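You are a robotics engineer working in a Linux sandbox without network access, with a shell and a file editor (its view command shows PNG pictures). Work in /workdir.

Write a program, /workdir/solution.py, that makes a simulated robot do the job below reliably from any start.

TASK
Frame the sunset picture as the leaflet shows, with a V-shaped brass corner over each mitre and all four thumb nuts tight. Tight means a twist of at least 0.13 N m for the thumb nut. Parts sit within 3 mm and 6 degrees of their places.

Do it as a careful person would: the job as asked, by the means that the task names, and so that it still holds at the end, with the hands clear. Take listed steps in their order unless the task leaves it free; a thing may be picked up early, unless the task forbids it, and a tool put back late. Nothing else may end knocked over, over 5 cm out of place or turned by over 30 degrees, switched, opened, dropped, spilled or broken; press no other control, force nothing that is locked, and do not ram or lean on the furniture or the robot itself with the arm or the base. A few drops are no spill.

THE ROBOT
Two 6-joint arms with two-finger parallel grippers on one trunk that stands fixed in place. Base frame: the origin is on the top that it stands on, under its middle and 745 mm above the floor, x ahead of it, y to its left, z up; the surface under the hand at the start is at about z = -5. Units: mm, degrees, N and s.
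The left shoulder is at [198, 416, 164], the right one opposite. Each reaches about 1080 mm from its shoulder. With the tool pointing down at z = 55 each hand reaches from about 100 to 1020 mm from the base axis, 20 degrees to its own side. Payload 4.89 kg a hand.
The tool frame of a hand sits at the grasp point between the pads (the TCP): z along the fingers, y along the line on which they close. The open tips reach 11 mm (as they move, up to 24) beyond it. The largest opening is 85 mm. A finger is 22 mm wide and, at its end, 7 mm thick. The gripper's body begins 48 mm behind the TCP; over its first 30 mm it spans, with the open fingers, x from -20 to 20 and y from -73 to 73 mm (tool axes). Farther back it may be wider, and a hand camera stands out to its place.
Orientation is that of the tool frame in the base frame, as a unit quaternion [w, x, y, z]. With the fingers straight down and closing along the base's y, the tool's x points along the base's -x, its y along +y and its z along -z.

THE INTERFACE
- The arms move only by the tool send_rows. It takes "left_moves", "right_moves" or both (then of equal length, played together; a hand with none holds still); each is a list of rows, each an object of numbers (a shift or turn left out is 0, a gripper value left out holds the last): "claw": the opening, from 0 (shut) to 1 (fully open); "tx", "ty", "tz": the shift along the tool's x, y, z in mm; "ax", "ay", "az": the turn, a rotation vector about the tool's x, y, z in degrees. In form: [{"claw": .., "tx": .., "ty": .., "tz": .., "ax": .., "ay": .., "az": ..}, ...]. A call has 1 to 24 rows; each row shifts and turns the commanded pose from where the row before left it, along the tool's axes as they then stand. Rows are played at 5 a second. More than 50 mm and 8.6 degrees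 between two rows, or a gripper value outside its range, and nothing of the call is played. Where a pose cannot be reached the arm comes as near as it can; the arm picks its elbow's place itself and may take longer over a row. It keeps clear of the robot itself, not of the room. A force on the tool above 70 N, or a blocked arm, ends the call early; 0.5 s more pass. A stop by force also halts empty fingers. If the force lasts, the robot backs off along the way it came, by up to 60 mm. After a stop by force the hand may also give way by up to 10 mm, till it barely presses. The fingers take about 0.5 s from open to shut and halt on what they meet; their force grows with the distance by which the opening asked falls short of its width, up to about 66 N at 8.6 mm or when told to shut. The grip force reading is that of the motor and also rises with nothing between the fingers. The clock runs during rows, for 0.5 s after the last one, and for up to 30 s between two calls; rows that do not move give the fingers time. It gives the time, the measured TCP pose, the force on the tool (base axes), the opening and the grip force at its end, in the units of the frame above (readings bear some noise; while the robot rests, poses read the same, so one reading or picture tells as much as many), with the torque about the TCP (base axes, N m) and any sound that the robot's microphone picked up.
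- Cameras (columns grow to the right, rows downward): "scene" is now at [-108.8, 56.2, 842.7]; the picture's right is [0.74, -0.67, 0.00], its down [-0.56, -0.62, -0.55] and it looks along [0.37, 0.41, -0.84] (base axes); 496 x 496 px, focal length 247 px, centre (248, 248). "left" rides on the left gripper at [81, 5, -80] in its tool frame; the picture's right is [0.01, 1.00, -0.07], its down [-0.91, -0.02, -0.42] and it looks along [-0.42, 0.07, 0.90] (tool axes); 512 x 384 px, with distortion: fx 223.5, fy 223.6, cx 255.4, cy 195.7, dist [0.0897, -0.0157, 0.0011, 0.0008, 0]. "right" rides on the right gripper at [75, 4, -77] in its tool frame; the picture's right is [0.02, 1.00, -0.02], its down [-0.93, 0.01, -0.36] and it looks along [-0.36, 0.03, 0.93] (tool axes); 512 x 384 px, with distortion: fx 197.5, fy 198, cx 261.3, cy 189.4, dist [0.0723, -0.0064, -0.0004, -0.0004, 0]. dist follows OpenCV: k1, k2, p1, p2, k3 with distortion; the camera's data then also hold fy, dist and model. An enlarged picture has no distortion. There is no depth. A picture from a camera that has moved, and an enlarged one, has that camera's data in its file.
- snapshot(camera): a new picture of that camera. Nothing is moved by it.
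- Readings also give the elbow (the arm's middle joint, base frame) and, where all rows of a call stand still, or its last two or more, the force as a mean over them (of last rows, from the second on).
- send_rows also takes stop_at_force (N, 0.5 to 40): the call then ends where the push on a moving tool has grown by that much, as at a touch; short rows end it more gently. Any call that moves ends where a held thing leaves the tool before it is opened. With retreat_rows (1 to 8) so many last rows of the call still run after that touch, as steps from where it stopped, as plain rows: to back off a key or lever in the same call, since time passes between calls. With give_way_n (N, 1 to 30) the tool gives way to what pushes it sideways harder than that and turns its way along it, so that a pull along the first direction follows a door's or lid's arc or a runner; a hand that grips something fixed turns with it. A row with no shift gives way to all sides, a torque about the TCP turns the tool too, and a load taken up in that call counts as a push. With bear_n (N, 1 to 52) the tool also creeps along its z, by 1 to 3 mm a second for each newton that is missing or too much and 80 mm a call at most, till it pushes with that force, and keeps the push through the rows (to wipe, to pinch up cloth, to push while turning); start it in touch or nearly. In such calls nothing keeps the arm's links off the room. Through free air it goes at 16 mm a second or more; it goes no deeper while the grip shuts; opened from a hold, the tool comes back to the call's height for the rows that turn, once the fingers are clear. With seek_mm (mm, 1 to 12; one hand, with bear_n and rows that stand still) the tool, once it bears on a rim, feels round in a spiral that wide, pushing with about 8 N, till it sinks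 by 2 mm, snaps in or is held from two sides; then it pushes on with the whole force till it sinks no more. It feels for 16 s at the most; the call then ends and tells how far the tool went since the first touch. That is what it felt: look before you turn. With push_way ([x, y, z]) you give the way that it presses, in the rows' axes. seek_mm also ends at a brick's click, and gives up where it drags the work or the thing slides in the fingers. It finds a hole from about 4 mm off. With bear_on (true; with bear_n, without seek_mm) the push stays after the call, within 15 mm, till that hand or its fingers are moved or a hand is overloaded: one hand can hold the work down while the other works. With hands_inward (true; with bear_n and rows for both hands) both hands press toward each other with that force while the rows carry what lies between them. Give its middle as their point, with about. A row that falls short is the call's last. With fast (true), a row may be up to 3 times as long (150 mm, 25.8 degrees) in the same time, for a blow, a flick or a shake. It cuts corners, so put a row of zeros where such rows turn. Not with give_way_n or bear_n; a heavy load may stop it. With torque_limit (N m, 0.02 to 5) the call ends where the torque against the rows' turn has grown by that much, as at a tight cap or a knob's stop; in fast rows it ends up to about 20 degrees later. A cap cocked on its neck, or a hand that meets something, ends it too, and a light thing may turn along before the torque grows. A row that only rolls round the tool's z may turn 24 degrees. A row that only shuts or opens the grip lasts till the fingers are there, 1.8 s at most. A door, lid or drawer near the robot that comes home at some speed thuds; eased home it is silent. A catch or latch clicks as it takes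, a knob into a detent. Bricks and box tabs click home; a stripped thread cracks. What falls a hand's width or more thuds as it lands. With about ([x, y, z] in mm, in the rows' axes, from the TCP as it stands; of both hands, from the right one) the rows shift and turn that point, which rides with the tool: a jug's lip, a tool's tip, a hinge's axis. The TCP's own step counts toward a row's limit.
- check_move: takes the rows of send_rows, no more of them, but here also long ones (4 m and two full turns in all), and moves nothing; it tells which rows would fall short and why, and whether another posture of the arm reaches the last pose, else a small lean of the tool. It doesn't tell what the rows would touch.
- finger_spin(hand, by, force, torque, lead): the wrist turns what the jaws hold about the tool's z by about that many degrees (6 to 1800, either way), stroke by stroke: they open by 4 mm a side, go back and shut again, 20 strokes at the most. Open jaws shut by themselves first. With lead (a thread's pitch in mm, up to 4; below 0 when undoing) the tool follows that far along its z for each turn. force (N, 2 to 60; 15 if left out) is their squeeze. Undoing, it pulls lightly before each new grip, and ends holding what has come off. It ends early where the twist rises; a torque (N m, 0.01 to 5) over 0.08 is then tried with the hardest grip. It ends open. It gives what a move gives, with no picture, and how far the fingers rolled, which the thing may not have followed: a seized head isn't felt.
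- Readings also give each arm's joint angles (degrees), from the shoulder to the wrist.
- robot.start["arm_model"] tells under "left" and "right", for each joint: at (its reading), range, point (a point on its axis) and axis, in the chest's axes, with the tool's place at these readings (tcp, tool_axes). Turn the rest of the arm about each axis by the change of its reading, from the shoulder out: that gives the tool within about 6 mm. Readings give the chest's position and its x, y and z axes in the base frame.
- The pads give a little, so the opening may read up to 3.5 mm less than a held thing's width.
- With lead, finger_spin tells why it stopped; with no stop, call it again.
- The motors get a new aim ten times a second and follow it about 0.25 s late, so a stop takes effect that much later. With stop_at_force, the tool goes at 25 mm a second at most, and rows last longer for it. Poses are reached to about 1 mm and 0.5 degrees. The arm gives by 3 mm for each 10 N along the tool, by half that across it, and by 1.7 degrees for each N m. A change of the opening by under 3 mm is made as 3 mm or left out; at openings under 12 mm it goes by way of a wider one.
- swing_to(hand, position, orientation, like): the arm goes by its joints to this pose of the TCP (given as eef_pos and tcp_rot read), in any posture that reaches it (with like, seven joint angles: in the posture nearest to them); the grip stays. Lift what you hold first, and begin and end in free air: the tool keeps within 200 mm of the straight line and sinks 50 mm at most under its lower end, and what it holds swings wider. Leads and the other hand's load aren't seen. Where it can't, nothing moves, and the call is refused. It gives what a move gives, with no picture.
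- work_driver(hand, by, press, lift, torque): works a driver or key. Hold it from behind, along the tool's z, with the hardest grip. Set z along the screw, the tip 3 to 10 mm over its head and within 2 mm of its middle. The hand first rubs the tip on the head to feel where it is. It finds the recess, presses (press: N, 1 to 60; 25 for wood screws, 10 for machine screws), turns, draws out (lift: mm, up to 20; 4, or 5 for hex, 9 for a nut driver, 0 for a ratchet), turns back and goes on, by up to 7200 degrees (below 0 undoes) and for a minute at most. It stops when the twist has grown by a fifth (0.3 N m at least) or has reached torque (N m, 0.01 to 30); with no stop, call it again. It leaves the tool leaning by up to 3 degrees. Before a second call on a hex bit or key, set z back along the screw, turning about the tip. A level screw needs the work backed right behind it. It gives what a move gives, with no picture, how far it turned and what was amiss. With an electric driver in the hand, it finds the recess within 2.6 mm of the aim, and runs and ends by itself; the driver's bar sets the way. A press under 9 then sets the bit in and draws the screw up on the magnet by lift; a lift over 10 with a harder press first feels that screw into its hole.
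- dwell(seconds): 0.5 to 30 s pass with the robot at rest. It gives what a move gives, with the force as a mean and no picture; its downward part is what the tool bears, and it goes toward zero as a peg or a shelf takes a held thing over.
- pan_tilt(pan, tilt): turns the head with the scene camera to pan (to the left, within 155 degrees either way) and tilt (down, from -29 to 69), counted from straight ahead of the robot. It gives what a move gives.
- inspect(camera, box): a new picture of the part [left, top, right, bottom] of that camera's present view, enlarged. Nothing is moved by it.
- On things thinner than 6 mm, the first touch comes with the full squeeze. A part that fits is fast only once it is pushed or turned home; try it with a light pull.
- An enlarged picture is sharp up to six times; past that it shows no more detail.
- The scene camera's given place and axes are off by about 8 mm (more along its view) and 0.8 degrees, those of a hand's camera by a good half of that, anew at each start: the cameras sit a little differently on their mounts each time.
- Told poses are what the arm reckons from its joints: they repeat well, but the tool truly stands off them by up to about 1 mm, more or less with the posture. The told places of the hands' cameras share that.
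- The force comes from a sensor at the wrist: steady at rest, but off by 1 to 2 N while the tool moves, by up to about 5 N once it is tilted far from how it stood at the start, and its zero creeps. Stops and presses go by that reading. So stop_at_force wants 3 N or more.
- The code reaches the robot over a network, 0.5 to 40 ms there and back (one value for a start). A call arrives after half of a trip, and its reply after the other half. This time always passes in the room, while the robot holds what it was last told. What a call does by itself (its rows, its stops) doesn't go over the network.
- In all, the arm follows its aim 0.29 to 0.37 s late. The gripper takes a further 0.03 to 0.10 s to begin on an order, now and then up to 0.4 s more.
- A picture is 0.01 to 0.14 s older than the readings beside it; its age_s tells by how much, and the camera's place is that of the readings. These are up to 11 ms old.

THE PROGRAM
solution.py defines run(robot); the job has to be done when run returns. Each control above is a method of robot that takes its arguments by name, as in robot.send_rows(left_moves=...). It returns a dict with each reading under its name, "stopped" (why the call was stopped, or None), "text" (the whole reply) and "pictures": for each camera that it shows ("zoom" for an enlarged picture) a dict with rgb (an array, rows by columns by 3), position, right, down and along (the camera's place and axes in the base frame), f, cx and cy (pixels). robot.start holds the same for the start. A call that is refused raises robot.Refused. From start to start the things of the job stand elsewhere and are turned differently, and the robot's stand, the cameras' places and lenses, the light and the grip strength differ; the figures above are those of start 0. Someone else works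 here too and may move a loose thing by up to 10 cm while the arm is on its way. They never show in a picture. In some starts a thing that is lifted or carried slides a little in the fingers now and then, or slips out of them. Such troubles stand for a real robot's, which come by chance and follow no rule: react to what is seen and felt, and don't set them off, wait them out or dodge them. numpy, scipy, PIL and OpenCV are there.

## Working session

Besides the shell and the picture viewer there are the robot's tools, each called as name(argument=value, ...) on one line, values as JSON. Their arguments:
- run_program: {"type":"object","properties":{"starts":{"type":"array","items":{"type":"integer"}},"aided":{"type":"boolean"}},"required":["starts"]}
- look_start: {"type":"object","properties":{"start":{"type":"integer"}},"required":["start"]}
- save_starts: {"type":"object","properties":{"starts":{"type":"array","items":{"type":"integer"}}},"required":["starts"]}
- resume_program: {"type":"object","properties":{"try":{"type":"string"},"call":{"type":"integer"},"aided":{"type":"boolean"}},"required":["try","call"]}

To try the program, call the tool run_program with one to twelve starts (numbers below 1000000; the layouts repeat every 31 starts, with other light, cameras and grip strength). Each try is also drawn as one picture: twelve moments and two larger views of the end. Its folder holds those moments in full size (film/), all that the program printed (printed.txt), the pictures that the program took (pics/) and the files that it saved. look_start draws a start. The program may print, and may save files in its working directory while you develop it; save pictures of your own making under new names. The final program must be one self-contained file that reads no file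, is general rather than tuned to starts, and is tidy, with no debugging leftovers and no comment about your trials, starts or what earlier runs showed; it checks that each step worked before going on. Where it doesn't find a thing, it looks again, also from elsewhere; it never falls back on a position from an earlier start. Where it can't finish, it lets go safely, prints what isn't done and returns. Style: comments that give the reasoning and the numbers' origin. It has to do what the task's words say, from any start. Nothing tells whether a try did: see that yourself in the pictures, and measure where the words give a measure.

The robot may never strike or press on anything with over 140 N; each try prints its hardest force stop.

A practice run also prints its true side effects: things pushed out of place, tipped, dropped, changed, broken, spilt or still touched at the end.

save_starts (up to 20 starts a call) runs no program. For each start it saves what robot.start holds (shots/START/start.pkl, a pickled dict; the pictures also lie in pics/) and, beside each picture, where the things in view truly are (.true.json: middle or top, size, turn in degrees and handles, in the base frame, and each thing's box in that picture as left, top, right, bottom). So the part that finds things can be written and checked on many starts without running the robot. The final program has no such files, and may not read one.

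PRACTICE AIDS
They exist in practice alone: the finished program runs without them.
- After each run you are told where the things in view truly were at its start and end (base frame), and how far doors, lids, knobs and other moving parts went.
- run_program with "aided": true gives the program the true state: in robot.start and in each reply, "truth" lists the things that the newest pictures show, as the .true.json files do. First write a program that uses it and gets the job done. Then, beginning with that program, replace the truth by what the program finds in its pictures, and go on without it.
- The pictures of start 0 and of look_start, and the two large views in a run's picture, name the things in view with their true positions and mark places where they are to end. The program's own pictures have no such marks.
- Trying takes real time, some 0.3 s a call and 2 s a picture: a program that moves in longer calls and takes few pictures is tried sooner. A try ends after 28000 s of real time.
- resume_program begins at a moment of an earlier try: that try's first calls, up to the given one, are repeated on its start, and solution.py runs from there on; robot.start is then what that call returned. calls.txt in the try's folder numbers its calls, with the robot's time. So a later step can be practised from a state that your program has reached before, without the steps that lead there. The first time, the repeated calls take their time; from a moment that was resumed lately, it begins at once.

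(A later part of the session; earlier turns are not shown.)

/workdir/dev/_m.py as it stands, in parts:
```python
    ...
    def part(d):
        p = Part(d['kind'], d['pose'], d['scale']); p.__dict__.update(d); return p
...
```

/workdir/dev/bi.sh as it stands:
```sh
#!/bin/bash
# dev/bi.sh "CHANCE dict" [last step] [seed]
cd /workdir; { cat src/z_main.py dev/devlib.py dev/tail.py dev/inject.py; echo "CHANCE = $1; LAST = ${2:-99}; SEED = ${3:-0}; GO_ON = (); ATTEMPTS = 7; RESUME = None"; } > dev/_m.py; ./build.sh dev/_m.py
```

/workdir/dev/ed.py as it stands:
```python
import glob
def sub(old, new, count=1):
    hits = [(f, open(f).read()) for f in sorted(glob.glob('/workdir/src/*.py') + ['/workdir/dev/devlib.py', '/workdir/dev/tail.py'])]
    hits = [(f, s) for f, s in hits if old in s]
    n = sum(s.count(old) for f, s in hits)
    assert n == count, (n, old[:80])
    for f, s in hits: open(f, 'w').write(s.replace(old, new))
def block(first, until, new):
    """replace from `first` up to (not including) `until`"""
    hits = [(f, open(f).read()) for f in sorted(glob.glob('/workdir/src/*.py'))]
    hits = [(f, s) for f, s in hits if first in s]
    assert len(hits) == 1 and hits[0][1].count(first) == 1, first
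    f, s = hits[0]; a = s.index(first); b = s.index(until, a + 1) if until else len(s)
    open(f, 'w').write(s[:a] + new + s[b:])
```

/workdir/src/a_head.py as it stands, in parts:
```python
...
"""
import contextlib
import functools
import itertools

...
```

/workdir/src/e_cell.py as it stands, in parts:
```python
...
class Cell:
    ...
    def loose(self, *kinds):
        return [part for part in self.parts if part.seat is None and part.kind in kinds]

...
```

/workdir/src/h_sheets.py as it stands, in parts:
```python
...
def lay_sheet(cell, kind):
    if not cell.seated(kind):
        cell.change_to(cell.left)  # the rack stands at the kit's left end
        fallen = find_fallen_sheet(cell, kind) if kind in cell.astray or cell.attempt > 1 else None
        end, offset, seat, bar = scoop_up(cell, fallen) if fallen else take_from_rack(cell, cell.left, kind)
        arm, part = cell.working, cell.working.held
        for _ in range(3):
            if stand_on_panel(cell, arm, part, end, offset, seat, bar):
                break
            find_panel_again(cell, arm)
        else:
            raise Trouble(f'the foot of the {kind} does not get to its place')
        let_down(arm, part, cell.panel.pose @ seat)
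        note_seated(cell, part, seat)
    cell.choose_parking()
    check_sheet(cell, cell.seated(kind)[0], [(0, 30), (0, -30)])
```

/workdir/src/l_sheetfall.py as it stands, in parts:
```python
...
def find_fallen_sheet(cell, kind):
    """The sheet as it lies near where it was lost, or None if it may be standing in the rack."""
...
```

```bash
cd /workdir && python3 - <<'E'
exec(open('dev/ed.py').read())
sub('import contextlib\n', 'import contextlib\nimport copy\n')
sub('''        fallen = find_fallen_sheet(cell, kind) if kind in cell.astray or cell.attempt > 1 else None
''', '''        in_rack = kind not in cell.astray and cell.attempt < 2 and all(part.stands for part in cell.loose(kind))
        fallen = None if in_rack else find_fallen_sheet(cell, kind)
''')
E
dev/bi.sh "dict(picture=.6,pane=.9)" 7 1; cat src/j_nuts.py src/k_fallen.py
```

```text
2777 solution.py

# ---------------------------------------------------------------------------------------------------------------------
# Tightening the nuts

# Single readings of the twist scatter by 0.03 N m, so means count: the more readings, the nearer their mean may be to the
# 0.13 asked. From about 0.2 on, weak fingers slip or the whole frame turns.
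TIGHT = ((2, 0.32), (4, 0.24), (8, 0.19), (12, 0.17))


def over_stud(cell, place):
    """The tool on a stud's axis. With the tips 3.5 mm over the brass, the pads cover the nut on its whole way down."""
    return shift(*place[:3, 3]) @ shift(z=3.5 + tip_reach(2 * NUT_RADIUS * cell.scale)) @ DOWN


def stroke_range(cell, arm, tool, room=3):
    """The widest range of the last joint in which the hand can turn about the tool's axis, or None if that is small."""
    joints = arm.chain.solve(lying(*tool[:3, 3], cell.heading(arm, tool[:3, 3])) @ DOWN)
    if joints is None or 3 * arm.chain.slack(joints) < room:
        return None
    runs = [[]]
    for angle in range(-165, 166, 15):
        joints[5] = arm.chain.roll_sign * angle
        if cell.clearance(arm, joints, parked=True) > room + 5:
            runs[-1].append(angle)
        else:
            runs.append([])
    run = max(runs, key=len)
    return (run[0], run[-1]) if len(run) > 7 else None


def twist(arm, width, room, force):
    """Turns on with about this grip force, 2 degrees at a time. True once the nut is tight, False if it runs freely."""
    zeros, twists = [], []
    for _ in range(4):
        arm.play([arm.aim])
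        zeros.append(arm.torque[2])
    for squeeze in (2.5, 5.5, 9):  # no harder than need be: hard pads chatter on the knurl, which shakes the frame along
        arm.grip(width - squeeze)
        if arm.reading('grip_force') > force:
            break
    for _ in range(int(room / 2)):
        arm.play([arm.aim @ turn('z', 2)] * 2)
        twists.append(arm.torque[2] - np.mean(zeros))
        if any(len(twists) >= count and np.mean(twists[-count:]) > enough for count, enough in TIGHT):
            log('twists', squeeze, arm.reading('grip_force'), np.array(twists))
            return True
        if len(twists) >= 16 and np.mean(twists[-8:]) < 0.04:
            break
    log('twists', squeeze, arm.reading('grip_force'), np.array(twists))
    return False


def tighten(cell, nut):
    """Runs a nut down in strokes with a light grip, and then tightens it. It has about 8 turns to go."""
    width, tool = grip_width(nut), over_stud(cell, nut.pose)
    ranges = [(arm, stroke_range(cell, arm, tool)) for arm in cell.arms]
    arm, span = next((pair for pair in ranges if pair[1]), (None, None))
    if arm is None:
        raise Trouble('neither hand can turn this nut')
    cell.change_to(arm)
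    joints = arm.chain.solve(lying(*tool[:3, 3], cell.heading(arm, tool[:3, 3])) @ DOWN)
    joints[5] = arm.chain.roll_sign * np.clip(arm.chain.roll_sign * arm.joints[5], *span)
    tool = arm.chain.forward(joints)
    cell.travel(arm, shift(z=30) @ tool, opening=width + 10)
    if arm.lower(tool, step=4) and arm.pose[2, 3] > tool[2, 3] + 2:
        raise Trouble('the fingers met something beside the nut')
    turned, force = 0, 33
    while turned < 12 * 360 and not nut.done:
        arm.roll(span[0], advance=round(arm.aim[2, 3] - tool[2, 3], 1))
        arm.grip(width - 2.5)
        if abs(arm.opening - width) > 1.7:
            raise cell.forget(nut, 'has left its stud')
        stiff = arm.roll(span[1], advance=1.2, torque_limit=0.08)  # the advance presses the nut into its thread
        turned += arm.chain.roll_sign * arm.joints[5] - span[0]
        log('stroke', round(turned), stiff, arm.opening, arm.force, arm.torque[2])
        arm.grip(width + 8)
        if stiff:
            arm.roll(span[0], advance=round(arm.aim[2, 3] - tool[2, 3], 1))
            nut.done, force = twist(arm, width, min(span[1] - span[0], 80), force), force + 8
            turned += arm.chain.roll_sign * arm.joints[5] - span[0]
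            arm.grip(width + 8)
    arm.rise(45)
    if not nut.done:
        raise Trouble('the nut does not get tight')


def slide_frame(cell):
    """Slides the frame by one of its rails, if a stud stands so close to a base that no hand can turn a nut on it."""
    studs = [turns[0] for turns in cell.free_seats('nut')] + [nut.seat for nut in cell.seated('nut') if not nut.done]

    @functools.lru_cache(maxsize=None)
    def workable(x, y, z, room):
        return any(stroke_range(cell, arm, over_stud(cell, shift(x, y, z)), room) for arm in cell.arms)

    def all_workable(pose, room, grid):
        return all(workable(*np.round((pose @ stud)[:2, 3] / grid) * grid, round((pose @ stud)[2, 3]), room) for stud in studs)

    pictures = find_panel_again(cell, cell.working)  # it may have turned along with the last nut
    if all_workable(cell.panel.pose, 6, 1):
        return
    start = cell.panel.pose
    mat = Map(pictures, [likeness(tones_of(cell, picture), MAT) for picture in pictures], *search_area(cell, 0, start[:3, 3]), 4)
    things = mat.points[(mat.values < 0.5) & (cell.panel.distance(mat.points, axes=2) > 15)]
    moves = []
    for x, y, yaw in itertools.product(range(-140, 141, 10), range(-140, 141, 10), range(-24, 25, 8)):
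        moves.append((np.hypot(x, y) + abs(yaw), start @ lying(x, y, 0, yaw)))
    plans = []
    for cost, goal in sorted(moves, key=lambda move: move[0]):
        if plans and cost > -best_first(plans)[0][0]:
            break
        if all_workable(goal, 14, 5):
            swept = np.min([Part('panel', between(start, goal, share), cell.scale).distance(things, axes=2)
                            for share in (0.25, 0.5, 0.75, 1)], axis=0)
            for arm, rail in itertools.product(cell.arms, cell.seated(*RAIL_HALF)):
                for grip, extra in grips_of(rail, 0)[:2]:
                    if cell.ease(arm, [pose @ rail.seat @ grip for pose in (shift(z=40) @ start, start, goal)]) > 8:
                        extra += 20 * (arm is not cell.working) + 2 * (rail.kind == 'short rail')
                        plans.append((-cost - extra - 4 * np.sum(swept < 10), arm, rail, grip, goal))
    if not plans:
        raise Trouble('there is no place for the frame at which all its nuts can be turned')
    _, arm, rail, grip, goal = best_first(plans)[0]
    log('slide', best_first(plans)[0][0], arm.name, rail.kind, six_of(inverse(start) @ goal))
    cell.change_to(arm)
    hold, width = rail.seat @ grip, grip_width(rail)
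    cell.travel(arm, shift(z=25) @ start @ hold, opening=width + 10)
    if arm.lower(start @ hold) and arm.pose[2, 3] > (start @ hold)[2, 3] + 2.5:
        raise Trouble('the fingers met something beside the rail')
    arm.grip(0)
    hold, count = inverse(start) @ arm.aim, int(max(apart(start, goal)[0] / 4, apart(start, goal)[1] / 2)) + 1
    arm.play([between(start, goal, (i + 1) / count) @ hold for i in range(count)], stop_at_force=25)
    log('slid', arm.force, arm.torque)
    cell.set_panel(lying(*(arm.pose @ inverse(hold))[:2, 3], start[2, 3], yaw_of(arm.pose @ inverse(hold))))
    arm.grip(width + 8)
    arm.rise(40)
    find_panel_again(cell, arm)
    if not all_workable(cell.panel.pose, 6, 1):
        raise Trouble('the frame did not slide far enough')


def screw_on(cell):
    slide_frame(cell)
    if all(nut.done for nut in cell.seated('nut')):
        put_flat(cell, 'nut')
    tighten(cell, cell.seated('nut')[-1])


# ---------------------------------------------------------------------------------------------------------------------
# Parts that have fallen, or lie where they cannot be taken, are brought to a clear place and turned right side up.

LEANING, ON_SIDE, OVERTURNED, ON_BACK = 49, 90, 180, 270  # rolls about x; a rail leans on its lip or lies on its back
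LEANING_WIDTH = 33.7  # of the rail's 26 x 22 mm section at that roll
NUT_LEANS = (50, -30)  # of the tool, before and after it turns a nut; any farther, the camera would touch the mat


def upright_tool(frame, height, opening):
    """The tool pointing down a frame's z axis, with its tips at this height."""
    return frame @ shift(z=height + tip_reach(opening)) @ DOWN


def nut_tool(height, lean):
    """The tool's pose for turning a nut of this height. The pads take it with their lower corner, to clear the mat."""
    return upright_tool(lying(0, 0, height / 2, -90) @ turn('y', lean) @ shift(x=-4), -3, 2 * NUT_RADIUS)


def clear_spot(cell, arm, part, grip):
    """A bare place on the mat for a part, with room for the leaning hand that may have to turn it over there."""
    half = part.boxes[..., :2].max((0, 1)) - part.boxes[..., :2].mean((0, 1)) + (20, 35)
    needed, tools = ground_grid(np.eye(4), *(np.arange(-h, h, 5) for h in half)).reshape(-1, 3), [grip]
    if part.kind in RAIL_HALF:
        needed = np.r_[needed, ground_grid(np.eye(4), np.arange(-30, 31, 5), np.arange(-160, -40, 5)).reshape(-1, 3)]
        tools += [upright_tool(shift(z=20) @ turn('x', 60), 0, 0)]
    elif part.kind == 'nut':
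        tools += [nut_tool(NUT_HEIGHT, lean) for lean in NUT_LEANS]
    pictures = cell.view(arm, part.centre, 420) + cell.view(arm, apply(cell.leaflet, [*KIT[:2], 0]), 420)
    mat = Map(pictures, [likeness(tones_of(cell, picture), MAT) for picture in pictures], *search_area(cell, 0, None), 5)
    mat.values[part.distance(mat.points, axes=2) < 8] = 0.8
    for other in {cell.panel, *cell.parts} - {part}:
        mat.values[other.distance(mat.points, axes=2) < 8] = -3
    mat.values -= np.float32(np.linalg.norm(mat.points - cell.panel.centre, axis=2) / 2e4)  # best near the frame
    spots = [spot for yaw in range(0, 360, 15) for spot in mat.slide(needed, NOTHING, [yaw], 0.7)[:12]]
    for mark, spot in best_first(spots):
        if (cell.ease(arm, [spot @ tool for tool in tools]) > 12
                and min(hand_room(cell, part, spot @ tool, 30, cell.table) for tool in tools) > 5):
            log('spot', P(spot), mark)
            return spot
    raise Trouble(f'there is no clear place for the {part.kind}')


def rough_grips(cell, part):
    """(mark, arm, grip, opening) for a part whose pose is only roughly known: wide, and down to what it lies on. A
    leaning rail is 8 mm wider than a standing one, and may be seen 7 mm off."""
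    places, spare, grips = [np.eye(4)], (18, 10), []
    if part.kind in RAIL_HALF:
        places, spare = [shift(x * RAIL_HALF[part.kind], 0, -14 * part.scale) for x in (0, -0.4, 0.4)], (28, 16)
    for arm, lean, place in itertools.product(cell.arms, (0, 15, 30), places):
        for grip, _ in grips_of(part, lean):
            tool = part.pose @ place @ grip
            ease = cell.ease(arm, [tool, shift(z=60) @ tool])
            cost = max(12 - ease, 0) + lean / 3 + abs((place @ grip)[0, 3]) / 10 + 2 * (arm is not cell.working)
            for more in spare if ease > 0 else ():
                room = hand_room(cell, part, tool, grip_width(part) + more, part.pose[2, 3])
                grips.append((min(room, 4) + (more - spare[0] - cost) / 10, arm, place @ grip, grip_width(part) + more))
    return best_first(grips)


def drag(cell, part, way):
    """Draws a part along, pressing on its top: the pads grip better than the mat does. False if it is out of reach."""
    top = apply(part.pose, np.r_[part.boxes[0].mean(0)[:2], part.boxes[0, 1, 2]])
    start = lying(*top + way / 8, np.degrees(np.arctan2(way[1], way[0])))
    arm, tools = fingertips(cell, [start, shift(*way) @ start], (90, 270))
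    if tools:
        log('shove', way)
        cell.travel(arm, shift(z=40) @ tools[0], opening=0)
        arm.lower(shift(z=-25) @ tools[0], force=3)
        arm.play([shift(*share * way - [0, 0, 1]) @ arm.aim for share in np.linspace(0, 1, 9)], stop_at_force=20)
        arm.rise(45)
        part.pose = shift(*way) @ part.pose
    return bool(tools)


def clear_of_base(cell):
    """Draws the panel away from a base that overhangs its edge, since a rail could not be lowered there."""
    spoke = nearest_spoke(cell, apply(cell.panel.pose, cell.panel.outline.points))
    if np.linalg.norm(spoke) < BULGE + 15 and cell.attempt < 3:
        drag(cell, cell.panel, np.r_[30 * unit(spoke), 0])
        find_panel_again(cell, cell.working)


def shove(cell, part):
    """Draws a part away from what keeps the fingers off it."""
    def room(way):
        points = apply(shift(*way) @ part.pose, part.hull()[part.hull()[:, 2] > 0])
        return np.min([other.distance(points) for other in (cell.panel, *cell.parts) if other is not part], 0).clip(None, 25).mean()

    ways = [apply(turn('z', angle + 10 * cell.attempt), [30, 0, 0]) for angle in range(0, 360, 30)]
    if not any(drag(cell, part, way) for way in sorted(ways, key=lambda way: -room(way / 3) - room(way))):
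        raise cell.forget(part, 'is out of reach')


def straddle(cell, arm, tool, opening, width, deeper):
    """Lowers the fingers on either side of a part, so much deeper than this pose unless they touch what it lies on. They
    then back off by what they will advance in shutting."""
    cell.travel(arm, shift(z=50) @ tool, opening)
    if arm.lower(shift(z=-deeper) @ tool, force=3, step=4):
        arm.line(shift(z=0.7 + tip_reach(width) - tip_reach(opening)) @ arm.aim)


def set_down(cell, arm, part, pose):
    """Lowers the held part through this pose till it touches, and draws the opened fingers off it."""
    cell.travel(arm, shift(z=25) @ pose @ arm.hold)
    arm.lower(shift(z=-80) @ arm.aim, force=3)
    arm.held, part.pose = None, lying(*pose[:2, 3], cell.table, yaw_of(pose))
    cell.parts.insert(0, part)
    arm.grip(max(arm.opening + 4, 13))
    arm.grip(arm.opening + 4)
    arm.line(arm.aim @ shift(z=-30), 5)
    arm.rise(40)


def fetch(cell, part):
    """Brings a part to a clear place on the mat, or first draws it clear of what is in the fingers' way."""
    grips = rough_grips(cell, part)
    log('fetch', part.kind, grips and grips[0][0])
    if not grips or grips[0][0] < (-3, -0.5)[cell.attempt % 2] or part.kind in BAR:  # a tight grip is tried every other time
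        return shove(cell, part)
    _, arm, grip, opening = grips[0]
    spot = clear_spot(cell, arm, part, grip)
    straddle(cell, arm, part.pose @ grip, opening, grip_width(part), 22)  # its height is known to about 17 mm
    arm.grip(0)
    log('straddle', part.kind, arm.opening / part.scale, apply(arm.pose, [0, 0, tip_reach(arm.opening)])[2] - cell.table)
    if not 11.5 * part.scale < arm.opening < 1.4 * grip_width(part):  # a rail's foot will do, but not a bar of a rest
        if apply(arm.pose, [0, 0, tip_reach(arm.opening)])[2] < cell.table + 10:
            raise cell.forget(part, 'was not between the fingers')
        let_go(cell, arm)  # they have landed on something beside it
        return shove(cell, part)
    lowest = lying(*part.pose[:2, 3], cell.table, yaw_of(part.pose))  # it is carried as if it had reached to the table
    take_up(cell, arm, part, arm.opening, lowest)
    cell.spot = spot
    set_down(cell, arm, part, spot)


def solids_of(part):
    """Convex bodies (their corner points) that make up a nut, or a rail's foot and top."""
    if part.kind == 'nut':
        rings = ((0, NUT_RADIUS - 0.4), DOME[::-1], (NUT_HEIGHT - 0.3, 3))
        return [part.scale * np.concatenate([circle(0, 0, z, radius, count=20).points for z, radius in rings])]
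    return [part.scale * np.array([(end * (RAIL_HALF[part.kind] - RAIL_OUT + y), y, z)
                                   for end in (-1, 1) for y in (inner, RAIL_OUT) for z in (low, RAIL_HEIGHT)])
            for inner, low in ((RAIL_OUT - RAIL_FOOT, 0), (-RAIL_IN, RAIL_HEIGHT - RAIL_LIP))]


def resting(part, roll):
    """The pose of a part that is rolled about its x axis, from the point of the table under its middle."""
    _, y, z = apply(turn('x', roll), np.concatenate(solids_of(part))).T
    return shift(0, -(y.min() + y.max()) / 2, -z.min()) @ turn('x', roll)


def how_it_lies(cell, arm, part):
    """(roll, place) at which a part best covers its shape in pictures: from two sides for a rail, from above for a nut.

    The ends of a nut on its side look alike, so it is taken to lie as a turn on the clear place leaves it. If it was
    the other way round, it gets right side up in three turns instead of one."""
    pictures, nut, solids = [], part.kind == 'nut', solids_of(part)
    sides = [[(yaw, 40), (yaw + 180, -10), (yaw, 28), (yaw + 180, 2)] for yaw in yaw_of(part.pose) + np.array([90, -90])]
    for directions in [None] if nut else sides:
        seen = cell.view(arm, part.centre, 220, directions) or cell.view(arm, part.centre, 220)
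        pictures += [cell.enlarge(arm, picture, part.bodies(), 20) for picture in seen]
    tones = [tones_of(cell, picture) for picture in pictures]
    images = [picture.clear * (brassiness(tone) - 0.5 if nut else 0.5 - likeness(tone, MAT))
              for tone, picture in zip(tones, pictures)]

    def cover(pose):
        masks = [np.zeros(image.shape, np.uint8) for image in images]
        for (picture, mask), solid in itertools.product(zip(pictures, masks), solids):
            cv2.fillConvexPoly(mask, cv2.convexHull(np.int32(8 * picture.project(apply(pose, solid))[0])), 1, shift=3)
        return sum(image[mask > 0].sum() for image, mask in zip(images, masks))

    fits = []
    for roll, yaw in ([(0, 0), (OVERTURNED, 0), (ON_SIDE, -45), (ON_SIDE, 45)] if nut
                      else itertools.product((0, LEANING, OVERTURNED, ON_BACK), (0, 180))):
        place, rest = lying(*part.centre[:2], cell.table, yaw_of(cell.spot if nut else part.pose) + yaw), resting(part, roll)
        for step in np.kron([[3], [1], [0.3]], np.diag([1, 1, 0, 0, 0, 4 if nut else 0.5])[[1, 0, 5]]):
            poses = [place @ motion(k * step) for k in range(-3, 4)]
            mark, place = best_first((cover(pose @ rest), pose) for pose in poses)[0]
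        fits.append((mark, roll, place))
    log('lies', [(roll, round(yaw_of(place)), round(float(mark))) for mark, roll, place in best_first(fits)[:3]])
    _, roll, place = best_first(fits)[0]
    if nut and roll != ON_SIDE:
        part.pose = place = lying(*place[:3, 3], yaw_of(cell.spot))
        roll = OVERTURNED * any(shows_bore(picture, part) for picture in pictures)
    return roll, place


def turning_moves(cell, part, roll):
    """The width by which a part at this roll is taken, and the ways (tool from its place, its new pose) to turn it on."""
    s = part.scale
    if part.kind == 'nut':  # nearly a quarter turn; it tips the rest of the way
        tool = nut_tool((2 * NUT_RADIUS if roll == ON_SIDE else NUT_HEIGHT) * s, NUT_LEANS[0])
        return 2 * NUT_RADIUS * s, [(tool, cell.spot @ resting(part, roll + NUT_LEANS[1] - NUT_LEANS[0]))]
    if roll == LEANING:
        # Held by its two outermost edges and turned upright, it has a finger 9 mm under its foot. So it is stood on the
        # pane, its middle 11 mm from a free edge and the finger outside the panel. It stands from -2 to 7 degrees.
        seats = [turns[0] for kind in RAIL_HALF for turns in cell.free_seats(kind)]
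        return LEANING_WIDTH * s, [
            (upright_tool(lying(end * 52 * s, 0, 0, flip), 1, LEANING_WIDTH * s),
             cell.panel.pose @ seat @ lying(0, -14 * s, (RAIL_HEIGHT - RAIL_LIP) * s, 90 * end) @ turn('x', 2))
            for seat in seats for end in (-1, 1) for flip in (0, 180)]
    # Held by the flange that stands up, it is set on its edge, 7 degrees past its balance, and falls on from there.
    aside, width, tipped = (7, RAIL_LIP, 329) if roll == ON_BACK else (-7, RAIL_FOOT, 236)
    return width * s, [(upright_tool(lying(0, aside * s, 0, flip), 16 * s, width), cell.spot @ resting(part, tipped))
                       for flip in (0, 180)]


def set_right(cell, part):
    """True if a part lies right side up on the clear place. If not, it is brought one step nearer to that."""
    if cell.spot is None or np.linalg.norm((part.pose - cell.spot)[:2, 3]) > 50:
        fetch(cell, part)
        return False
    if part.kind == 'corner':  # its two faces are alike
        return True
    roll, place = how_it_lies(cell, cell.working, part)
    part.pose = place @ resting(part, 0)
    if not roll:
        return True
    if roll == LEANING:
        find_panel_again(cell, cell.working)
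    (width, moves), options = turning_moves(cell, part, roll), []
    for arm, (tool, pose) in itertools.product(cell.arms, moves):
        grip = inverse(resting(part, roll)) @ tool
        ease = min(min(cell.ease(arm, [end, shift(z=50) @ end], apply(inverse(grip), part.hull())),
                       4 * hand_room(cell, part, end, width + 8, cell.table)) for end in (place @ tool, pose @ grip))
        options.append((min(ease, 12), arm, tool, grip, pose))
    ease, arm, tool, grip, pose = best_first(options)[0]
    log('turn', roll, arm.name, ease)
    if ease > 0:
        cell.change_to(arm)
        straddle(cell, arm, place @ tool, width + 12, width, 4 * (roll == LEANING))
        take_up(cell, arm, part, width, place @ resting(part, roll))
        set_down(cell, arm, part, pose)
    else:
        fetch(cell, part)
    return False
```

run_program(starts=[331,332,333,334,335,336,337,338,339,340], aided=true)

```text
start 331: the program ran to its end; ended at 557 s after 274 calls; force stops 0; side effects: none; picture: runs/044_start331/film.png
truly, at the start (base frame, mm): frame back panel middle [347.0, 299.0, 22.0], turned -86.0 degrees; sunset picture middle [326.0, 764.0, 80.0], turned 1.0 degrees; black spacer middle [307.0, 554.0, 10.0], turned -87.0 degrees; cream window mount middle [489.0, 581.0, 9.0], turned -82.0 degrees; clear pane middle [327.0, 719.0, 80.0], turned 1.0 degrees; long frame rail middle [249.0, 1.0, 9.0], turned 8.0 degrees; short frame rail middle [341.0, 127.0, 9.0], turned -174.0 degrees; long frame rail middle [157.0, -168.0, 9.0], turned 67.0 degrees; short frame rail middle [353.0, 67.0, 9.0], turned -6.0 degrees; brass corner middle [346.0, -88.0, 11.0], turned 78.0 degrees; brass corner middle [438.0, -89.0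, 11.0], turned -89.0 degrees; brass corner middle [515.0, -87.0, 11.0], turned -108.0 degrees; brass corner middle [603.0, -79.0, 11.0], turned -81.0 degrees; thumb nut middle [484.0, 261.0, 4.0], turned -168.0 degrees; thumb nut middle [497.0, 371.0, 4.0], turned -100.0 degrees; framing leaflet middle [648.0, 223.0, 130.0], turned -88.0 degrees
truly, at the end (base frame, mm): frame back panel middle [347.0, 299.0, 22.0], turned -86.0 degrees; sunset picture middle [346.0, 298.0, 13.0], turned 94.0 degrees; black spacer middle [346.0, 299.0, 17.0], turned -86.0 degrees; cream window mount middle [347.0, 299.0, 21.0], turned 94.0 degrees; clear pane middle [346.0, 299.0, 24.0], turned -86.0 degrees; long frame rail middle [249.0, 1.0, 9.0], turned 8.0 degrees; short frame rail middle [341.0, 127.0, 9.0], turned -174.0 degrees; long frame rail middle [157.0, -168.0, 9.0], turned 67.0 degrees; short frame rail middle [353.0, 67.0, 9.0], turned -6.0 degrees; brass corner middle [346.0, -88.0, 11.0], turned 78.0 degrees; brass corner middle [438.0, -89.0, 11.0], turned -89.0 degrees; brass corner middle [515.0, -87.0, 11.0], turned -108.0 degrees; brass corner middle [603.0, -79.0, 11.0], turned -81.0 degrees; thumb nut middle [484.0, 261.0, 4.0], turned -168.0 degrees; thumb nut middle [497.0, 371.0, 4.0], turned -100.0 degrees
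truly, parts that move: light switch rocker turns from -7 (shut) to 7 (open) degrees: 7 at the start, 7 to 7 on the way, 7 at the end
end step 6 sim 556 real 764 cpu 135

start 332: the program ran to its end; ended at 697 s after 314 calls; force stops 0; side effects: none; picture: runs/044_start332/film.png
truly, at the start (base frame, mm): frame back panel middle [280.0, 15.0, 16.0], turned -179.0 degrees; black spacer middle [422.0, 334.0, 0.0], turned -89.0 degrees; cream window mount middle [222.0, 320.0, 5.0], turned -86.0 degrees; long frame rail middle [327.0, -125.0, 2.0], turned 4.0 degrees; short frame rail middle [46.0, -231.0, 2.0], turned 112.0 degrees; long frame rail middle [350.0, -180.0, 2.0], turned -1.0 degrees; short frame rail middle [338.0, -293.0, 2.0], turned 3.0 degrees; brass corner middle [370.0, -393.0, 5.0], turned 106.0 degrees; brass corner middle [451.0, -370.0, 5.0], turned 110.0 degrees; brass corner middle [531.0, -339.0, 5.0], turned 95.0 degrees; brass corner middle [606.0, -320.0, 5.0], turned -70.0 degrees; thumb nut middle [387.0, 199.0, -2.0], turned -132.0 degrees; thumb nut middle [431.0, -55.0, -2.0], turned 30.0 degrees; thumb nut middle [480.0, -136.0, -2.0], turned -96.0 degrees; thumb nut middle [468.0, -306.0, -2.0], turned 7.0 degrees; framing leaflet middle [630.0, -57.0, 122.0], turned -87.0 degrees
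truly, at the end (base frame, mm): frame back panel middle [280.0, 15.0, 16.0], turned -179.0 degrees; sunset picture middle [281.0, 16.0, 7.0], turned -180.0 degrees; cream window mount middle [281.0, 15.0, 15.0], turned 0.0 degrees; clear pane middle [440.0, 370.0, 5.0], turned -67.0 degrees; long frame rail middle [327.0, -125.0, 2.0], turned 4.0 degrees; short frame rail middle [46.0, -231.0, 2.0], turned 112.0 degrees; long frame rail middle [350.0, -180.0, 2.0], turned -1.0 degrees; short frame rail middle [338.0, -293.0, 2.0], turned 3.0 degrees; brass corner middle [370.0, -393.0, 5.0], turned 106.0 degrees; brass corner middle [451.0, -370.0, 5.0], turned 110.0 degrees; brass corner middle [531.0, -339.0, 5.0], turned 95.0 degrees; brass corner middle [606.0, -320.0, 5.0], turned -70.0 degrees; thumb nut middle [387.0, 199.0, -2.0], turned -132.0 degrees; thumb nut middle [431.0, -55.0, -2.0], turned 30.0 degrees; thumb nut middle [480.0, -136.0, -2.0], turned -96.0 degrees; thumb nut middle [468.0, -306.0, -2.0], turned 7.0 degrees
truly, parts that move: door lever turns from 0 (shut) to 40 (open) degrees: -0 at the start, -0 to -0 on the way, -0 at the end
[310] FAILED the pane
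[310] NOT DONE from step 6
end step 6 sim 697 real 1019 cpu 238

start 333: the program ran to its end; ended at 749 s after 360 calls; force stops 0; side effects: none; picture: runs/044_start333/film.png
truly, at the start (base frame, mm): frame back panel middle [330.0, 78.0, 23.0], turned -85.0 degrees; black spacer middle [266.0, 336.0, 8.0], turned -88.0 degrees; cream window mount middle [462.0, 354.0, 12.0], turned -87.0 degrees; clear pane middle [340.0, 540.0, 78.0], turned -4.0 degrees; long frame rail middle [350.0, -81.0, 10.0], turned 8.0 degrees; short frame rail middle [279.0, -200.0, 10.0], turned -7.0 degrees; long frame rail middle [11.0, -214.0, 10.0], turned 53.0 degrees; short frame rail middle [280.0, -248.0, 10.0], turned -5.0 degrees; brass corner middle [267.0, -353.0, 13.0], turned -87.0 degrees; brass corner middle [351.0, -352.0, 13.0], turned -93.0 degrees; brass corner middle [426.0, -349.0, 13.0], turned 71.0 degrees; thumb nut middle [486.0, 34.0, 6.0], turned -98.0 degrees; thumb nut middle [401.0, -176.0, 6.0], turned -168.0 degrees; framing leaflet middle [615.0, -36.0, 135.0], turned -94.0 degrees; corner rest middle [307.0, -352.0, 5.0], turned -89.0 degrees; folded orange t-shirt middle [268.0, -576.0, 29.0]
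truly, at the end (base frame, mm): frame back panel middle [358.0, 85.0, 23.0], turned -94.0 degrees; sunset picture middle [358.0, 85.0, 14.0], turned 85.0 degrees; black spacer middle [357.0, 85.0, 18.0], turned -94.0 degrees; cream window mount middle [358.0, 85.0, 22.0], turned -94.0 degrees; clear pane middle [358.0, 85.0, 24.0], turned 85.0 degrees; long frame rail middle [350.0, -81.0, 10.0], turned 8.0 degrees; short frame rail middle [279.0, -200.0, 10.0], turned -7.0 degrees; long frame rail middle [11.0, -214.0, 10.0], turned 53.0 degrees; short frame rail middle [280.0, -248.0, 10.0], turned -5.0 degrees; brass corner middle [178.0, -352.0, 13.0], turned -95.0 degrees; brass corner middle [267.0, -353.0, 13.0], turned -87.0 degrees; brass corner middle [351.0, -352.0, 13.0], turned -93.0 degrees; brass corner middle [426.0, -349.0, 13.0], turned 71.0 degrees; thumb nut middle [486.0, 34.0, 6.0], turned -98.0 degrees; thumb nut middle [478.0, 155.0, 6.0], turned 127.0 degrees; thumb nut middle [160.0, -122.0, 6.0], turned 21.0 degrees
truly, parts that move: light switch rocker turns from -7 (shut) to 7 (open) degrees: 7 at the start, 7 to 7 on the way, 7 at the end
end step 6 sim 749 real 1062 cpu 198

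start 334: the program ran to its end; ended at 625 s after 304 calls; force stops 0; side effects: none; picture: runs/044_start334/film.png
truly, at the start (base frame, mm): frame back panel middle [304.0, 164.0, 26.0], turned -85.0 degrees; sunset picture middle [285.0, 586.0, 87.0], turned 4.0 degrees; black spacer middle [234.0, 440.0, 9.0], turned -89.0 degrees; cream window mount middle [422.0, 441.0, 13.0], turned -88.0 degrees; clear pane middle [288.0, 635.0, 87.0], turned 4.0 degrees; long frame rail middle [337.0, 1.0, 12.0], turned 2.0 degrees; short frame rail middle [290.0, -116.0, 12.0], turned -3.0 degrees; long frame rail middle [352.0, -43.0, 12.0], turned 3.0 degrees; short frame rail middle [511.0, -136.0, 12.0], turned -180.0 degrees; brass corner middle [387.0, -226.0, 15.0], turned -106.0 degrees; brass corner middle [464.0, -226.0, 15.0], turned 73.0 degrees; brass corner middle [543.0, -237.0, 15.0], turned -89.0 degrees; brass corner middle [612.0, -240.0, 15.0], turned 57.0 degrees; thumb nut middle [447.0, 290.0, 7.0], turned -67.0 degrees; thumb nut middle [479.0, 89.0, 7.0], turned -120.0 degrees; thumb nut middle [503.0, 34.0, 7.0], turned 71.0 degrees
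truly, at the end (base frame, mm): frame back panel middle [304.0, 164.0, 26.0], turned -85.0 degrees; sunset picture middle [304.0, 164.0, 16.0], turned -85.0 degrees; black spacer middle [305.0, 164.0, 20.0], turned -85.0 degrees; cream window mount middle [305.0, 164.0, 24.0], turned -85.0 degrees; clear pane middle [304.0, 164.0, 28.0], turned -85.0 degrees; long frame rail middle [337.0, 1.0, 12.0], turned 2.0 degrees; short frame rail middle [290.0, -116.0, 12.0], turned -3.0 degrees; long frame rail middle [352.0, -43.0, 12.0], turned 3.0 degrees; short frame rail middle [511.0, -136.0, 12.0], turned -180.0 degrees; brass corner middle [387.0, -226.0, 15.0], turned -106.0 degrees; brass corner middle [464.0, -226.0, 15.0], turned 73.0 degrees; brass corner middle [543.0, -237.0, 15.0], turned -89.0 degrees; brass corner middle [612.0, -240.0, 15.0], turned 57.0 degrees; thumb nut middle [447.0, 290.0, 7.0], turned -67.0 degrees; thumb nut middle [479.0, 89.0, 7.0], turned -120.0 degrees; thumb nut middle [503.0, 34.0, 7.0], turned 71.0 degrees
end step 6 sim 625 real 867 cpu 141

start 335: the program ran to its end; ended at 899 s after 418 calls; force stops 0; side effects: fr pane is still touched; picture: runs/044_start335/film.png
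truly, at the start (base frame, mm): frame back panel middle [232.0, -16.0, 24.0], turned -93.0 degrees; sunset picture middle [303.0, 415.0, 81.0], turned 180.0 degrees; black spacer middle [241.0, 271.0, 13.0], turned -87.0 degrees; cream window mount middle [421.0, 260.0, 12.0], turned -98.0 degrees; long frame rail middle [313.0, -176.0, 10.0], turned 6.0 degrees; short frame rail middle [405.0, -309.0, 10.0], turned 15.0 degrees; long frame rail middle [371.0, -223.0, 10.0], turned 3.0 degrees; short frame rail middle [6.0, -170.0, 10.0], turned -93.0 degrees; brass corner middle [263.0, -400.0, 13.0], turned 76.0 degrees; brass corner middle [339.0, -396.0, 13.0], turned 71.0 degrees; brass corner middle [416.0, -406.0, 13.0], turned 68.0 degrees; thumb nut middle [457.0, 76.0, 6.0], turned 15.0 degrees; thumb nut middle [394.0, 120.0, 6.0], turned 53.0 degrees; thumb nut middle [450.0, -117.0, 6.0], turned -2.0 degrees; thumb nut middle [517.0, 214.0, 6.0], turned 78.0 degrees; framing leaflet middle [616.0, -75.0, 129.0], turned -92.0 degrees
truly, at the end (base frame, mm): frame back panel middle [216.0, -16.0, 24.0], turned -91.0 degrees; sunset picture middle [216.0, -16.0, 15.0], turned -91.0 degrees; black spacer middle [215.0, -16.0, 19.0], turned -91.0 degrees; cream window mount middle [230.0, -26.0, 40.0], turned 89.0 degrees; clear pane middle [79.0, -149.0, 34.0], turned 73.0 degrees; long frame rail middle [313.0, -176.0, 10.0], turned 6.0 degrees; short frame rail middle [405.0, -309.0, 10.0], turned 15.0 degrees; long frame rail middle [371.0, -223.0, 10.0], turned 3.0 degrees; short frame rail middle [-19.0, -168.0, 10.0], turned -105.0 degrees; brass corner middle [188.0, -392.0, 13.0], turned -98.0 degrees; brass corner middle [263.0, -400.0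, 13.0], turned 76.0 degrees; brass corner middle [339.0, -396.0, 13.0], turned 71.0 degrees; brass corner middle [416.0, -406.0, 13.0], turned 68.0 degrees; door lever middle [747.0, 683.0, 280.0], turned to -0.0 degrees (shut 0.0, open 40.0)
truly, parts that move: light switch rocker turns from -7 (shut) to 7 (open) degrees: 7 at the start, 7 to 7 on the way, 7 at the end; door lever turns from 0 (shut) to 40 (open) degrees: -0 at the start, -0 to -0 on the way, -0 at the end
[413] FAILED the pane
[413] NOT DONE from step 6
end step 6 sim 899 real 1285 cpu 229

start 336: the program ran to its end; ended at 528 s after 271 calls; force stops 0; side effects: none; picture: runs/044_start336/film.png
truly, at the start (base frame, mm): frame back panel middle [221.0, 141.0, 19.0], turned 178.0 degrees; sunset picture middle [385.0, 528.0, 74.0], turned -6.0 degrees; black spacer middle [297.0, 370.0, 11.0], turned -93.0 degrees; cream window mount middle [480.0, 345.0, 8.0], turned -100.0 degrees; long frame rail middle [292.0, -255.0, 6.0], turned -12.0 degrees; short frame rail middle [339.0, -146.0, 6.0], turned -6.0 degrees; long frame rail middle [267.0, -84.0, 6.0], turned -10.0 degrees; short frame rail middle [255.0, -22.0, 6.0], turned 5.0 degrees; brass corner middle [179.0, -345.0, 9.0], turned -105.0 degrees; brass corner middle [267.0, -347.0, 9.0], turned -105.0 degrees; brass corner middle [345.0, -349.0, 9.0], turned 107.0 degrees; brass corner middle [427.0, -341.0, 9.0], turned -64.0 degrees; thumb nut middle [384.0, 175.0, 2.0], turned 18.0 degrees; thumb nut middle [463.0, -20.0, 2.0], turned 177.0 degrees; thumb nut middle [512.0, 100.0, 2.0], turned 119.0 degrees; thumb nut middle [445.0, -260.0, 2.0], turned -12.0 degrees
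truly, at the end (base frame, mm): frame back panel middle [221.0, 141.0, 19.0], turned 178.0 degrees; sunset picture middle [221.0, 142.0, 10.0], turned 178.0 degrees; black spacer middle [221.0, 141.0, 14.0], turned 178.0 degrees; cream window mount middle [221.0, 141.0, 18.0], turned -2.0 degrees; clear pane middle [221.0, 141.0, 21.0], turned -2.0 degrees; long frame rail middle [292.0, -255.0, 6.0], turned -12.0 degrees; short frame rail middle [339.0, -146.0, 6.0], turned -6.0 degrees; long frame rail middle [267.0, -84.0, 6.0], turned -10.0 degrees; short frame rail middle [255.0, -22.0, 6.0], turned 5.0 degrees; brass corner middle [179.0, -345.0, 9.0], turned -105.0 degrees; brass corner middle [267.0, -347.0, 9.0], turned -105.0 degrees; brass corner middle [345.0, -349.0, 9.0], turned 107.0 degrees; brass corner middle [427.0, -341.0, 9.0], turned -64.0 degrees; thumb nut middle [384.0, 175.0, 2.0], turned 18.0 degrees; thumb nut middle [463.0, -20.0, 2.0], turned 177.0 degrees; thumb nut middle [512.0, 100.0, 2.0], turned 119.0 degrees
truly, parts that move: door lever turns from 0 (shut) to 40 (open) degrees: -0 at the start, -0 to -0 on the way, -0 at the end; light switch rocker turns from -7 (shut) to 7 (open) degrees: 7 at the start, 7 to 7 on the way, 7 at the end
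end step 6 sim 528 real 720 cpu 112

start 337: the program ran to its end; ended at 518 s after 207 calls; force stops 0; side effects: none; picture: runs/044_start337/film.png
truly, at the start (base frame, mm): frame back panel middle [340.0, 141.0, 24.0], turned -92.0 degrees; sunset picture middle [375.0, 596.0, 86.0], turned -5.0 degrees; black spacer middle [305.0, 403.0, 13.0], turned -93.0 degrees; cream window mount middle [495.0, 402.0, 12.0], turned -90.0 degrees; clear pane middle [371.0, 548.0, 86.0], turned -5.0 degrees; long frame rail middle [339.0, -29.0, 10.0], turned -6.0 degrees; short frame rail middle [307.0, -150.0, 10.0], turned -10.0 degrees; long frame rail middle [329.0, -95.0, 10.0], turned -7.0 degrees; short frame rail middle [47.0, -178.0, 10.0], turned 61.0 degrees; brass corner middle [198.0, -243.0, 12.0], turned 79.0 degrees; brass corner middle [275.0, -250.0, 12.0], turned 96.0 degrees; brass corner middle [357.0, -249.0, 12.0], turned 92.0 degrees; brass corner middle [439.0, -255.0, 12.0], turned -83.0 degrees; thumb nut middle [509.0, -19.0, 5.0], turned -178.0 degrees; thumb nut middle [493.0, -53.0, 5.0], turned 61.0 degrees; thumb nut middle [487.0, -109.0, 5.0], turned -21.0 degrees
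truly, at the end (base frame, mm): frame back panel middle [340.0, 141.0, 24.0], turned -93.0 degrees; sunset picture middle [338.0, 119.0, 30.0], turned -93.0 degrees; black spacer middle [305.0, 403.0, 13.0], turned -93.0 degrees; cream window mount middle [495.0, 414.0, 12.0], turned -90.0 degrees; long frame rail middle [339.0, -29.0, 10.0], turned -6.0 degrees; short frame rail middle [307.0, -150.0, 10.0], turned -10.0 degrees; long frame rail middle [329.0, -95.0, 10.0], turned -7.0 degrees; short frame rail middle [47.0, -178.0, 10.0], turned 61.0 degrees; brass corner middle [198.0, -243.0, 12.0], turned 79.0 degrees; brass corner middle [275.0, -250.0, 12.0], turned 96.0 degrees; brass corner middle [357.0, -249.0, 12.0], turned 92.0 degrees; brass corner middle [439.0, -255.0, 12.0], turned -83.0 degrees; thumb nut middle [165.0, -2.0, 5.0], turned 77.0 degrees; thumb nut middle [509.0, -19.0, 5.0], turned -178.0 degrees; thumb nut middle [493.0, -53.0, 5.0], turned 61.0 degrees; thumb nut middle [487.0, -109.0, 5.0], turned -21.0 degrees
[203] FAILED the picture
[203] NOT DONE from step 2
end step 2 sim 518 real 837 cpu 210

start 338: the program ran to its end; ended at 615 s after 315 calls; force stops 0; side effects: none; picture: runs/044_start338/film.png
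truly, at the start (base frame, mm): frame back panel middle [272.0, 236.0, 20.0], turned -11.0 degrees; sunset picture middle [382.0, 646.0, 75.0], turned -6.0 degrees; black spacer middle [344.0, 482.0, 11.0], turned -98.0 degrees; cream window mount middle [531.0, 514.0, 10.0], turned -96.0 degrees; clear pane middle [386.0, 690.0, 75.0], turned -6.0 degrees; long frame rail middle [349.0, -42.0, 7.0], turned -5.0 degrees; short frame rail middle [300.0, 87.0, 7.0], turned -13.0 degrees; long frame rail middle [352.0, 11.0, 7.0], turned -2.0 degrees; short frame rail middle [246.0, -115.0, 7.0], turned -6.0 degrees; brass corner middle [115.0, -226.0, 10.0], turned 106.0 degrees; brass corner middle [191.0, -215.0, 10.0], turned -98.0 degrees; brass corner middle [274.0, -198.0, 10.0], turned 95.0 degrees; brass corner middle [357.0, -181.0, 10.0], turned 93.0 degrees; thumb nut middle [377.0, 362.0, 3.0], turned 133.0 degrees; thumb nut middle [492.0, -23.0, 3.0], turned 60.0 degrees; thumb nut middle [438.0, 184.0, 3.0], turned -124.0 degrees
truly, at the end (base frame, mm): frame back panel middle [270.0, 220.0, 20.0], turned -7.0 degrees; sunset picture middle [271.0, 220.0, 11.0], turned 173.0 degrees; black spacer middle [270.0, 219.0, 15.0], turned 173.0 degrees; cream window mount middle [271.0, 219.0, 18.0], turned 173.0 degrees; clear pane middle [270.0, 220.0, 21.0], turned -7.0 degrees; long frame rail middle [349.0, -42.0, 7.0], turned -5.0 degrees; short frame rail middle [300.0, 86.0, 7.0], turned -13.0 degrees; long frame rail middle [352.0, 11.0, 7.0], turned -2.0 degrees; short frame rail middle [246.0, -115.0, 7.0], turned -6.0 degrees; brass corner middle [115.0, -226.0, 10.0], turned 106.0 degrees; brass corner middle [191.0, -215.0, 10.0], turned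 -98.0 degrees; brass corner middle [274.0, -198.0, 10.0], turned 95.0 degrees; brass corner middle [357.0, -181.0, 10.0], turned 93.0 degrees; thumb nut middle [377.0, 362.0, 3.0], turned 133.0 degrees; thumb nut middle [438.0, 184.0, 3.0], turned -124.0 degrees
truly, parts that move: light switch rocker turns from -7 (shut) to 7 (open) degrees: 7 at the start, 7 to 7 on the way, 7 at the end; door lever turns from 0 (shut) to 40 (open) degrees: -0 at the start, -0 to -0 on the way, -0 at the end
end step 6 sim 615 real 839 cpu 120

start 339: the program ran to its end; ended at 653 s after 302 calls; force stops 0; side effects: none; picture: runs/044_start339/film.png
truly, at the start (base frame, mm): frame back panel middle [242.0, 21.0, 21.0], turned 174.0 degrees; sunset picture middle [379.0, 433.0, 77.0], turned 173.0 degrees; black spacer middle [457.0, 275.0, 11.0], turned 80.0 degrees; cream window mount middle [287.0, 273.0, 10.0], turned 94.0 degrees; long frame rail middle [462.0, -493.0, 8.0], turned -22.0 degrees; short frame rail middle [334.0, -176.0, 8.0], turned 2.0 degrees; long frame rail middle [315.0, -311.0, 8.0], turned 171.0 degrees; short frame rail middle [311.0, -241.0, 8.0], turned 179.0 degrees; brass corner middle [244.0, -377.0, 10.0], turned -93.0 degrees; brass corner middle [330.0, -388.0, 10.0], turned -95.0 degrees; brass corner middle [403.0, -402.0, 10.0], turned -81.0 degrees; thumb nut middle [436.0, 19.0, 4.0], turned 106.0 degrees; thumb nut middle [482.0, 88.0, 4.0], turned 103.0 degrees; thumb nut middle [423.0, 55.0, 4.0], turned 45.0 degrees; framing leaflet middle [633.0, -109.0, 129.0], turned -97.0 degrees; corner rest middle [287.0, -383.0, 3.0], turned -98.0 degrees
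truly, at the end (base frame, mm): frame back panel middle [242.0, 21.0, 21.0], turned 173.0 degrees; sunset picture middle [241.0, 21.0, 12.0], turned -7.0 degrees; cream window mount middle [242.0, 21.0, 20.0], turned -6.0 degrees; clear pane middle [520.0, 250.0, 9.0], turned 43.0 degrees; short frame rail middle [334.0, -176.0, 8.0], turned 2.0 degrees; long frame rail middle [315.0, -311.0, 8.0], turned 171.0 degrees; short frame rail middle [311.0, -241.0, 8.0], turned 179.0 degrees; brass corner middle [168.0, -360.0, 10.0], turned 62.0 degrees; brass corner middle [244.0, -377.0, 10.0], turned -93.0 degrees; brass corner middle [330.0, -388.0, 10.0], turned -95.0 degrees; brass corner middle [403.0, -402.0, 10.0], turned -81.0 degrees; thumb nut middle [436.0, 19.0, 4.0], turned 106.0 degrees; thumb nut middle [482.0, 88.0, 4.0], turned 103.0 degrees; thumb nut middle [423.0, 55.0, 4.0], turned 45.0 degrees; thumb nut middle [153.0, -126.0, 4.0], turned 159.0 degrees
truly, parts that move: light switch rocker turns from -7 (shut) to 7 (open) degrees: 7 at the start, 7 to 7 on the way, 7 at the end; door lever turns from 0 (shut) to 40 (open) degrees: -0 at the start, -0 to -0 on the way, -0 at the end
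[298] FAILED the pane
[298] NOT DONE from step 6
end step 6 sim 653 real 993 cpu 224

start 340: the program ran to its end; ended at 598 s after 290 calls; force stops 0; side effects: none; picture: runs/044_start340/film.png
truly, at the start (base frame, mm): frame back panel middle [328.0, 44.0, 22.0], turned -81.0 degrees; black spacer middle [205.0, 278.0, 13.0], turned -90.0 degrees; cream window mount middle [392.0, 315.0, 12.0], turned -100.0 degrees; long frame rail middle [371.0, -252.0, 9.0], turned 6.0 degrees; short frame rail middle [354.0, -156.0, 9.0], turned 5.0 degrees; long frame rail middle [410.0, -200.0, 9.0], turned 3.0 degrees; short frame rail middle [423.0, -327.0, 9.0], turned 1.0 degrees; brass corner middle [306.0, -396.0, 12.0], turned -79.0 degrees; brass corner middle [395.0, -400.0, 12.0], turned -83.0 degrees; brass corner middle [474.0, -391.0, 12.0], turned -88.0 degrees; thumb nut middle [451.0, 182.0, 5.0], turned 43.0 degrees; thumb nut middle [479.0, -103.0, 5.0], turned -18.0 degrees; framing leaflet middle [644.0, -9.0, 134.0], turned -84.0 degrees; corner rest middle [353.0, -399.0, 4.0], turned -87.0 degrees; folded orange t-shirt middle [422.0, -659.0, 28.0]; folded orange t-shirt middle [420.0, -650.0, 8.0]
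truly, at the end (base frame, mm): frame back panel middle [328.0, 44.0, 22.0], turned -81.0 degrees; sunset picture middle [329.0, 44.0, 13.0], turned 99.0 degrees; black spacer middle [328.0, 45.0, 17.0], turned -81.0 degrees; cream window mount middle [329.0, 44.0, 21.0], turned -81.0 degrees; long frame rail middle [371.0, -252.0, 9.0], turned 6.0 degrees; short frame rail middle [354.0, -156.0, 9.0], turned 5.0 degrees; long frame rail middle [410.0, -200.0, 9.0], turned 3.0 degrees; short frame rail middle [423.0, -327.0, 9.0], turned 1.0 degrees; brass corner middle [226.0, -404.0, 12.0], turned -79.0 degrees; brass corner middle [306.0, -396.0, 12.0], turned -79.0 degrees; brass corner middle [395.0, -400.0, 12.0], turned -83.0 degrees; brass corner middle [474.0, -391.0, 12.0], turned -88.0 degrees; thumb nut middle [201.0, -34.0, 5.0], turned 125.0 degrees; thumb nut middle [451.0, 182.0, 5.0], turned 43.0 degrees; thumb nut middle [159.0, -149.0, 5.0], turned -176.0 degrees; thumb nut middle [479.0, -103.0, 5.0], turned -18.0 degrees
truly, parts that move: door lever turns from 0 (shut) to 40 (open) degrees: -0 at the start, -0 to -0 on the way, -0 at the end
[286] FAILED the pane
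[286] NOT DONE from step 6
end step 6 sim 598 real 916 cpu 209
```

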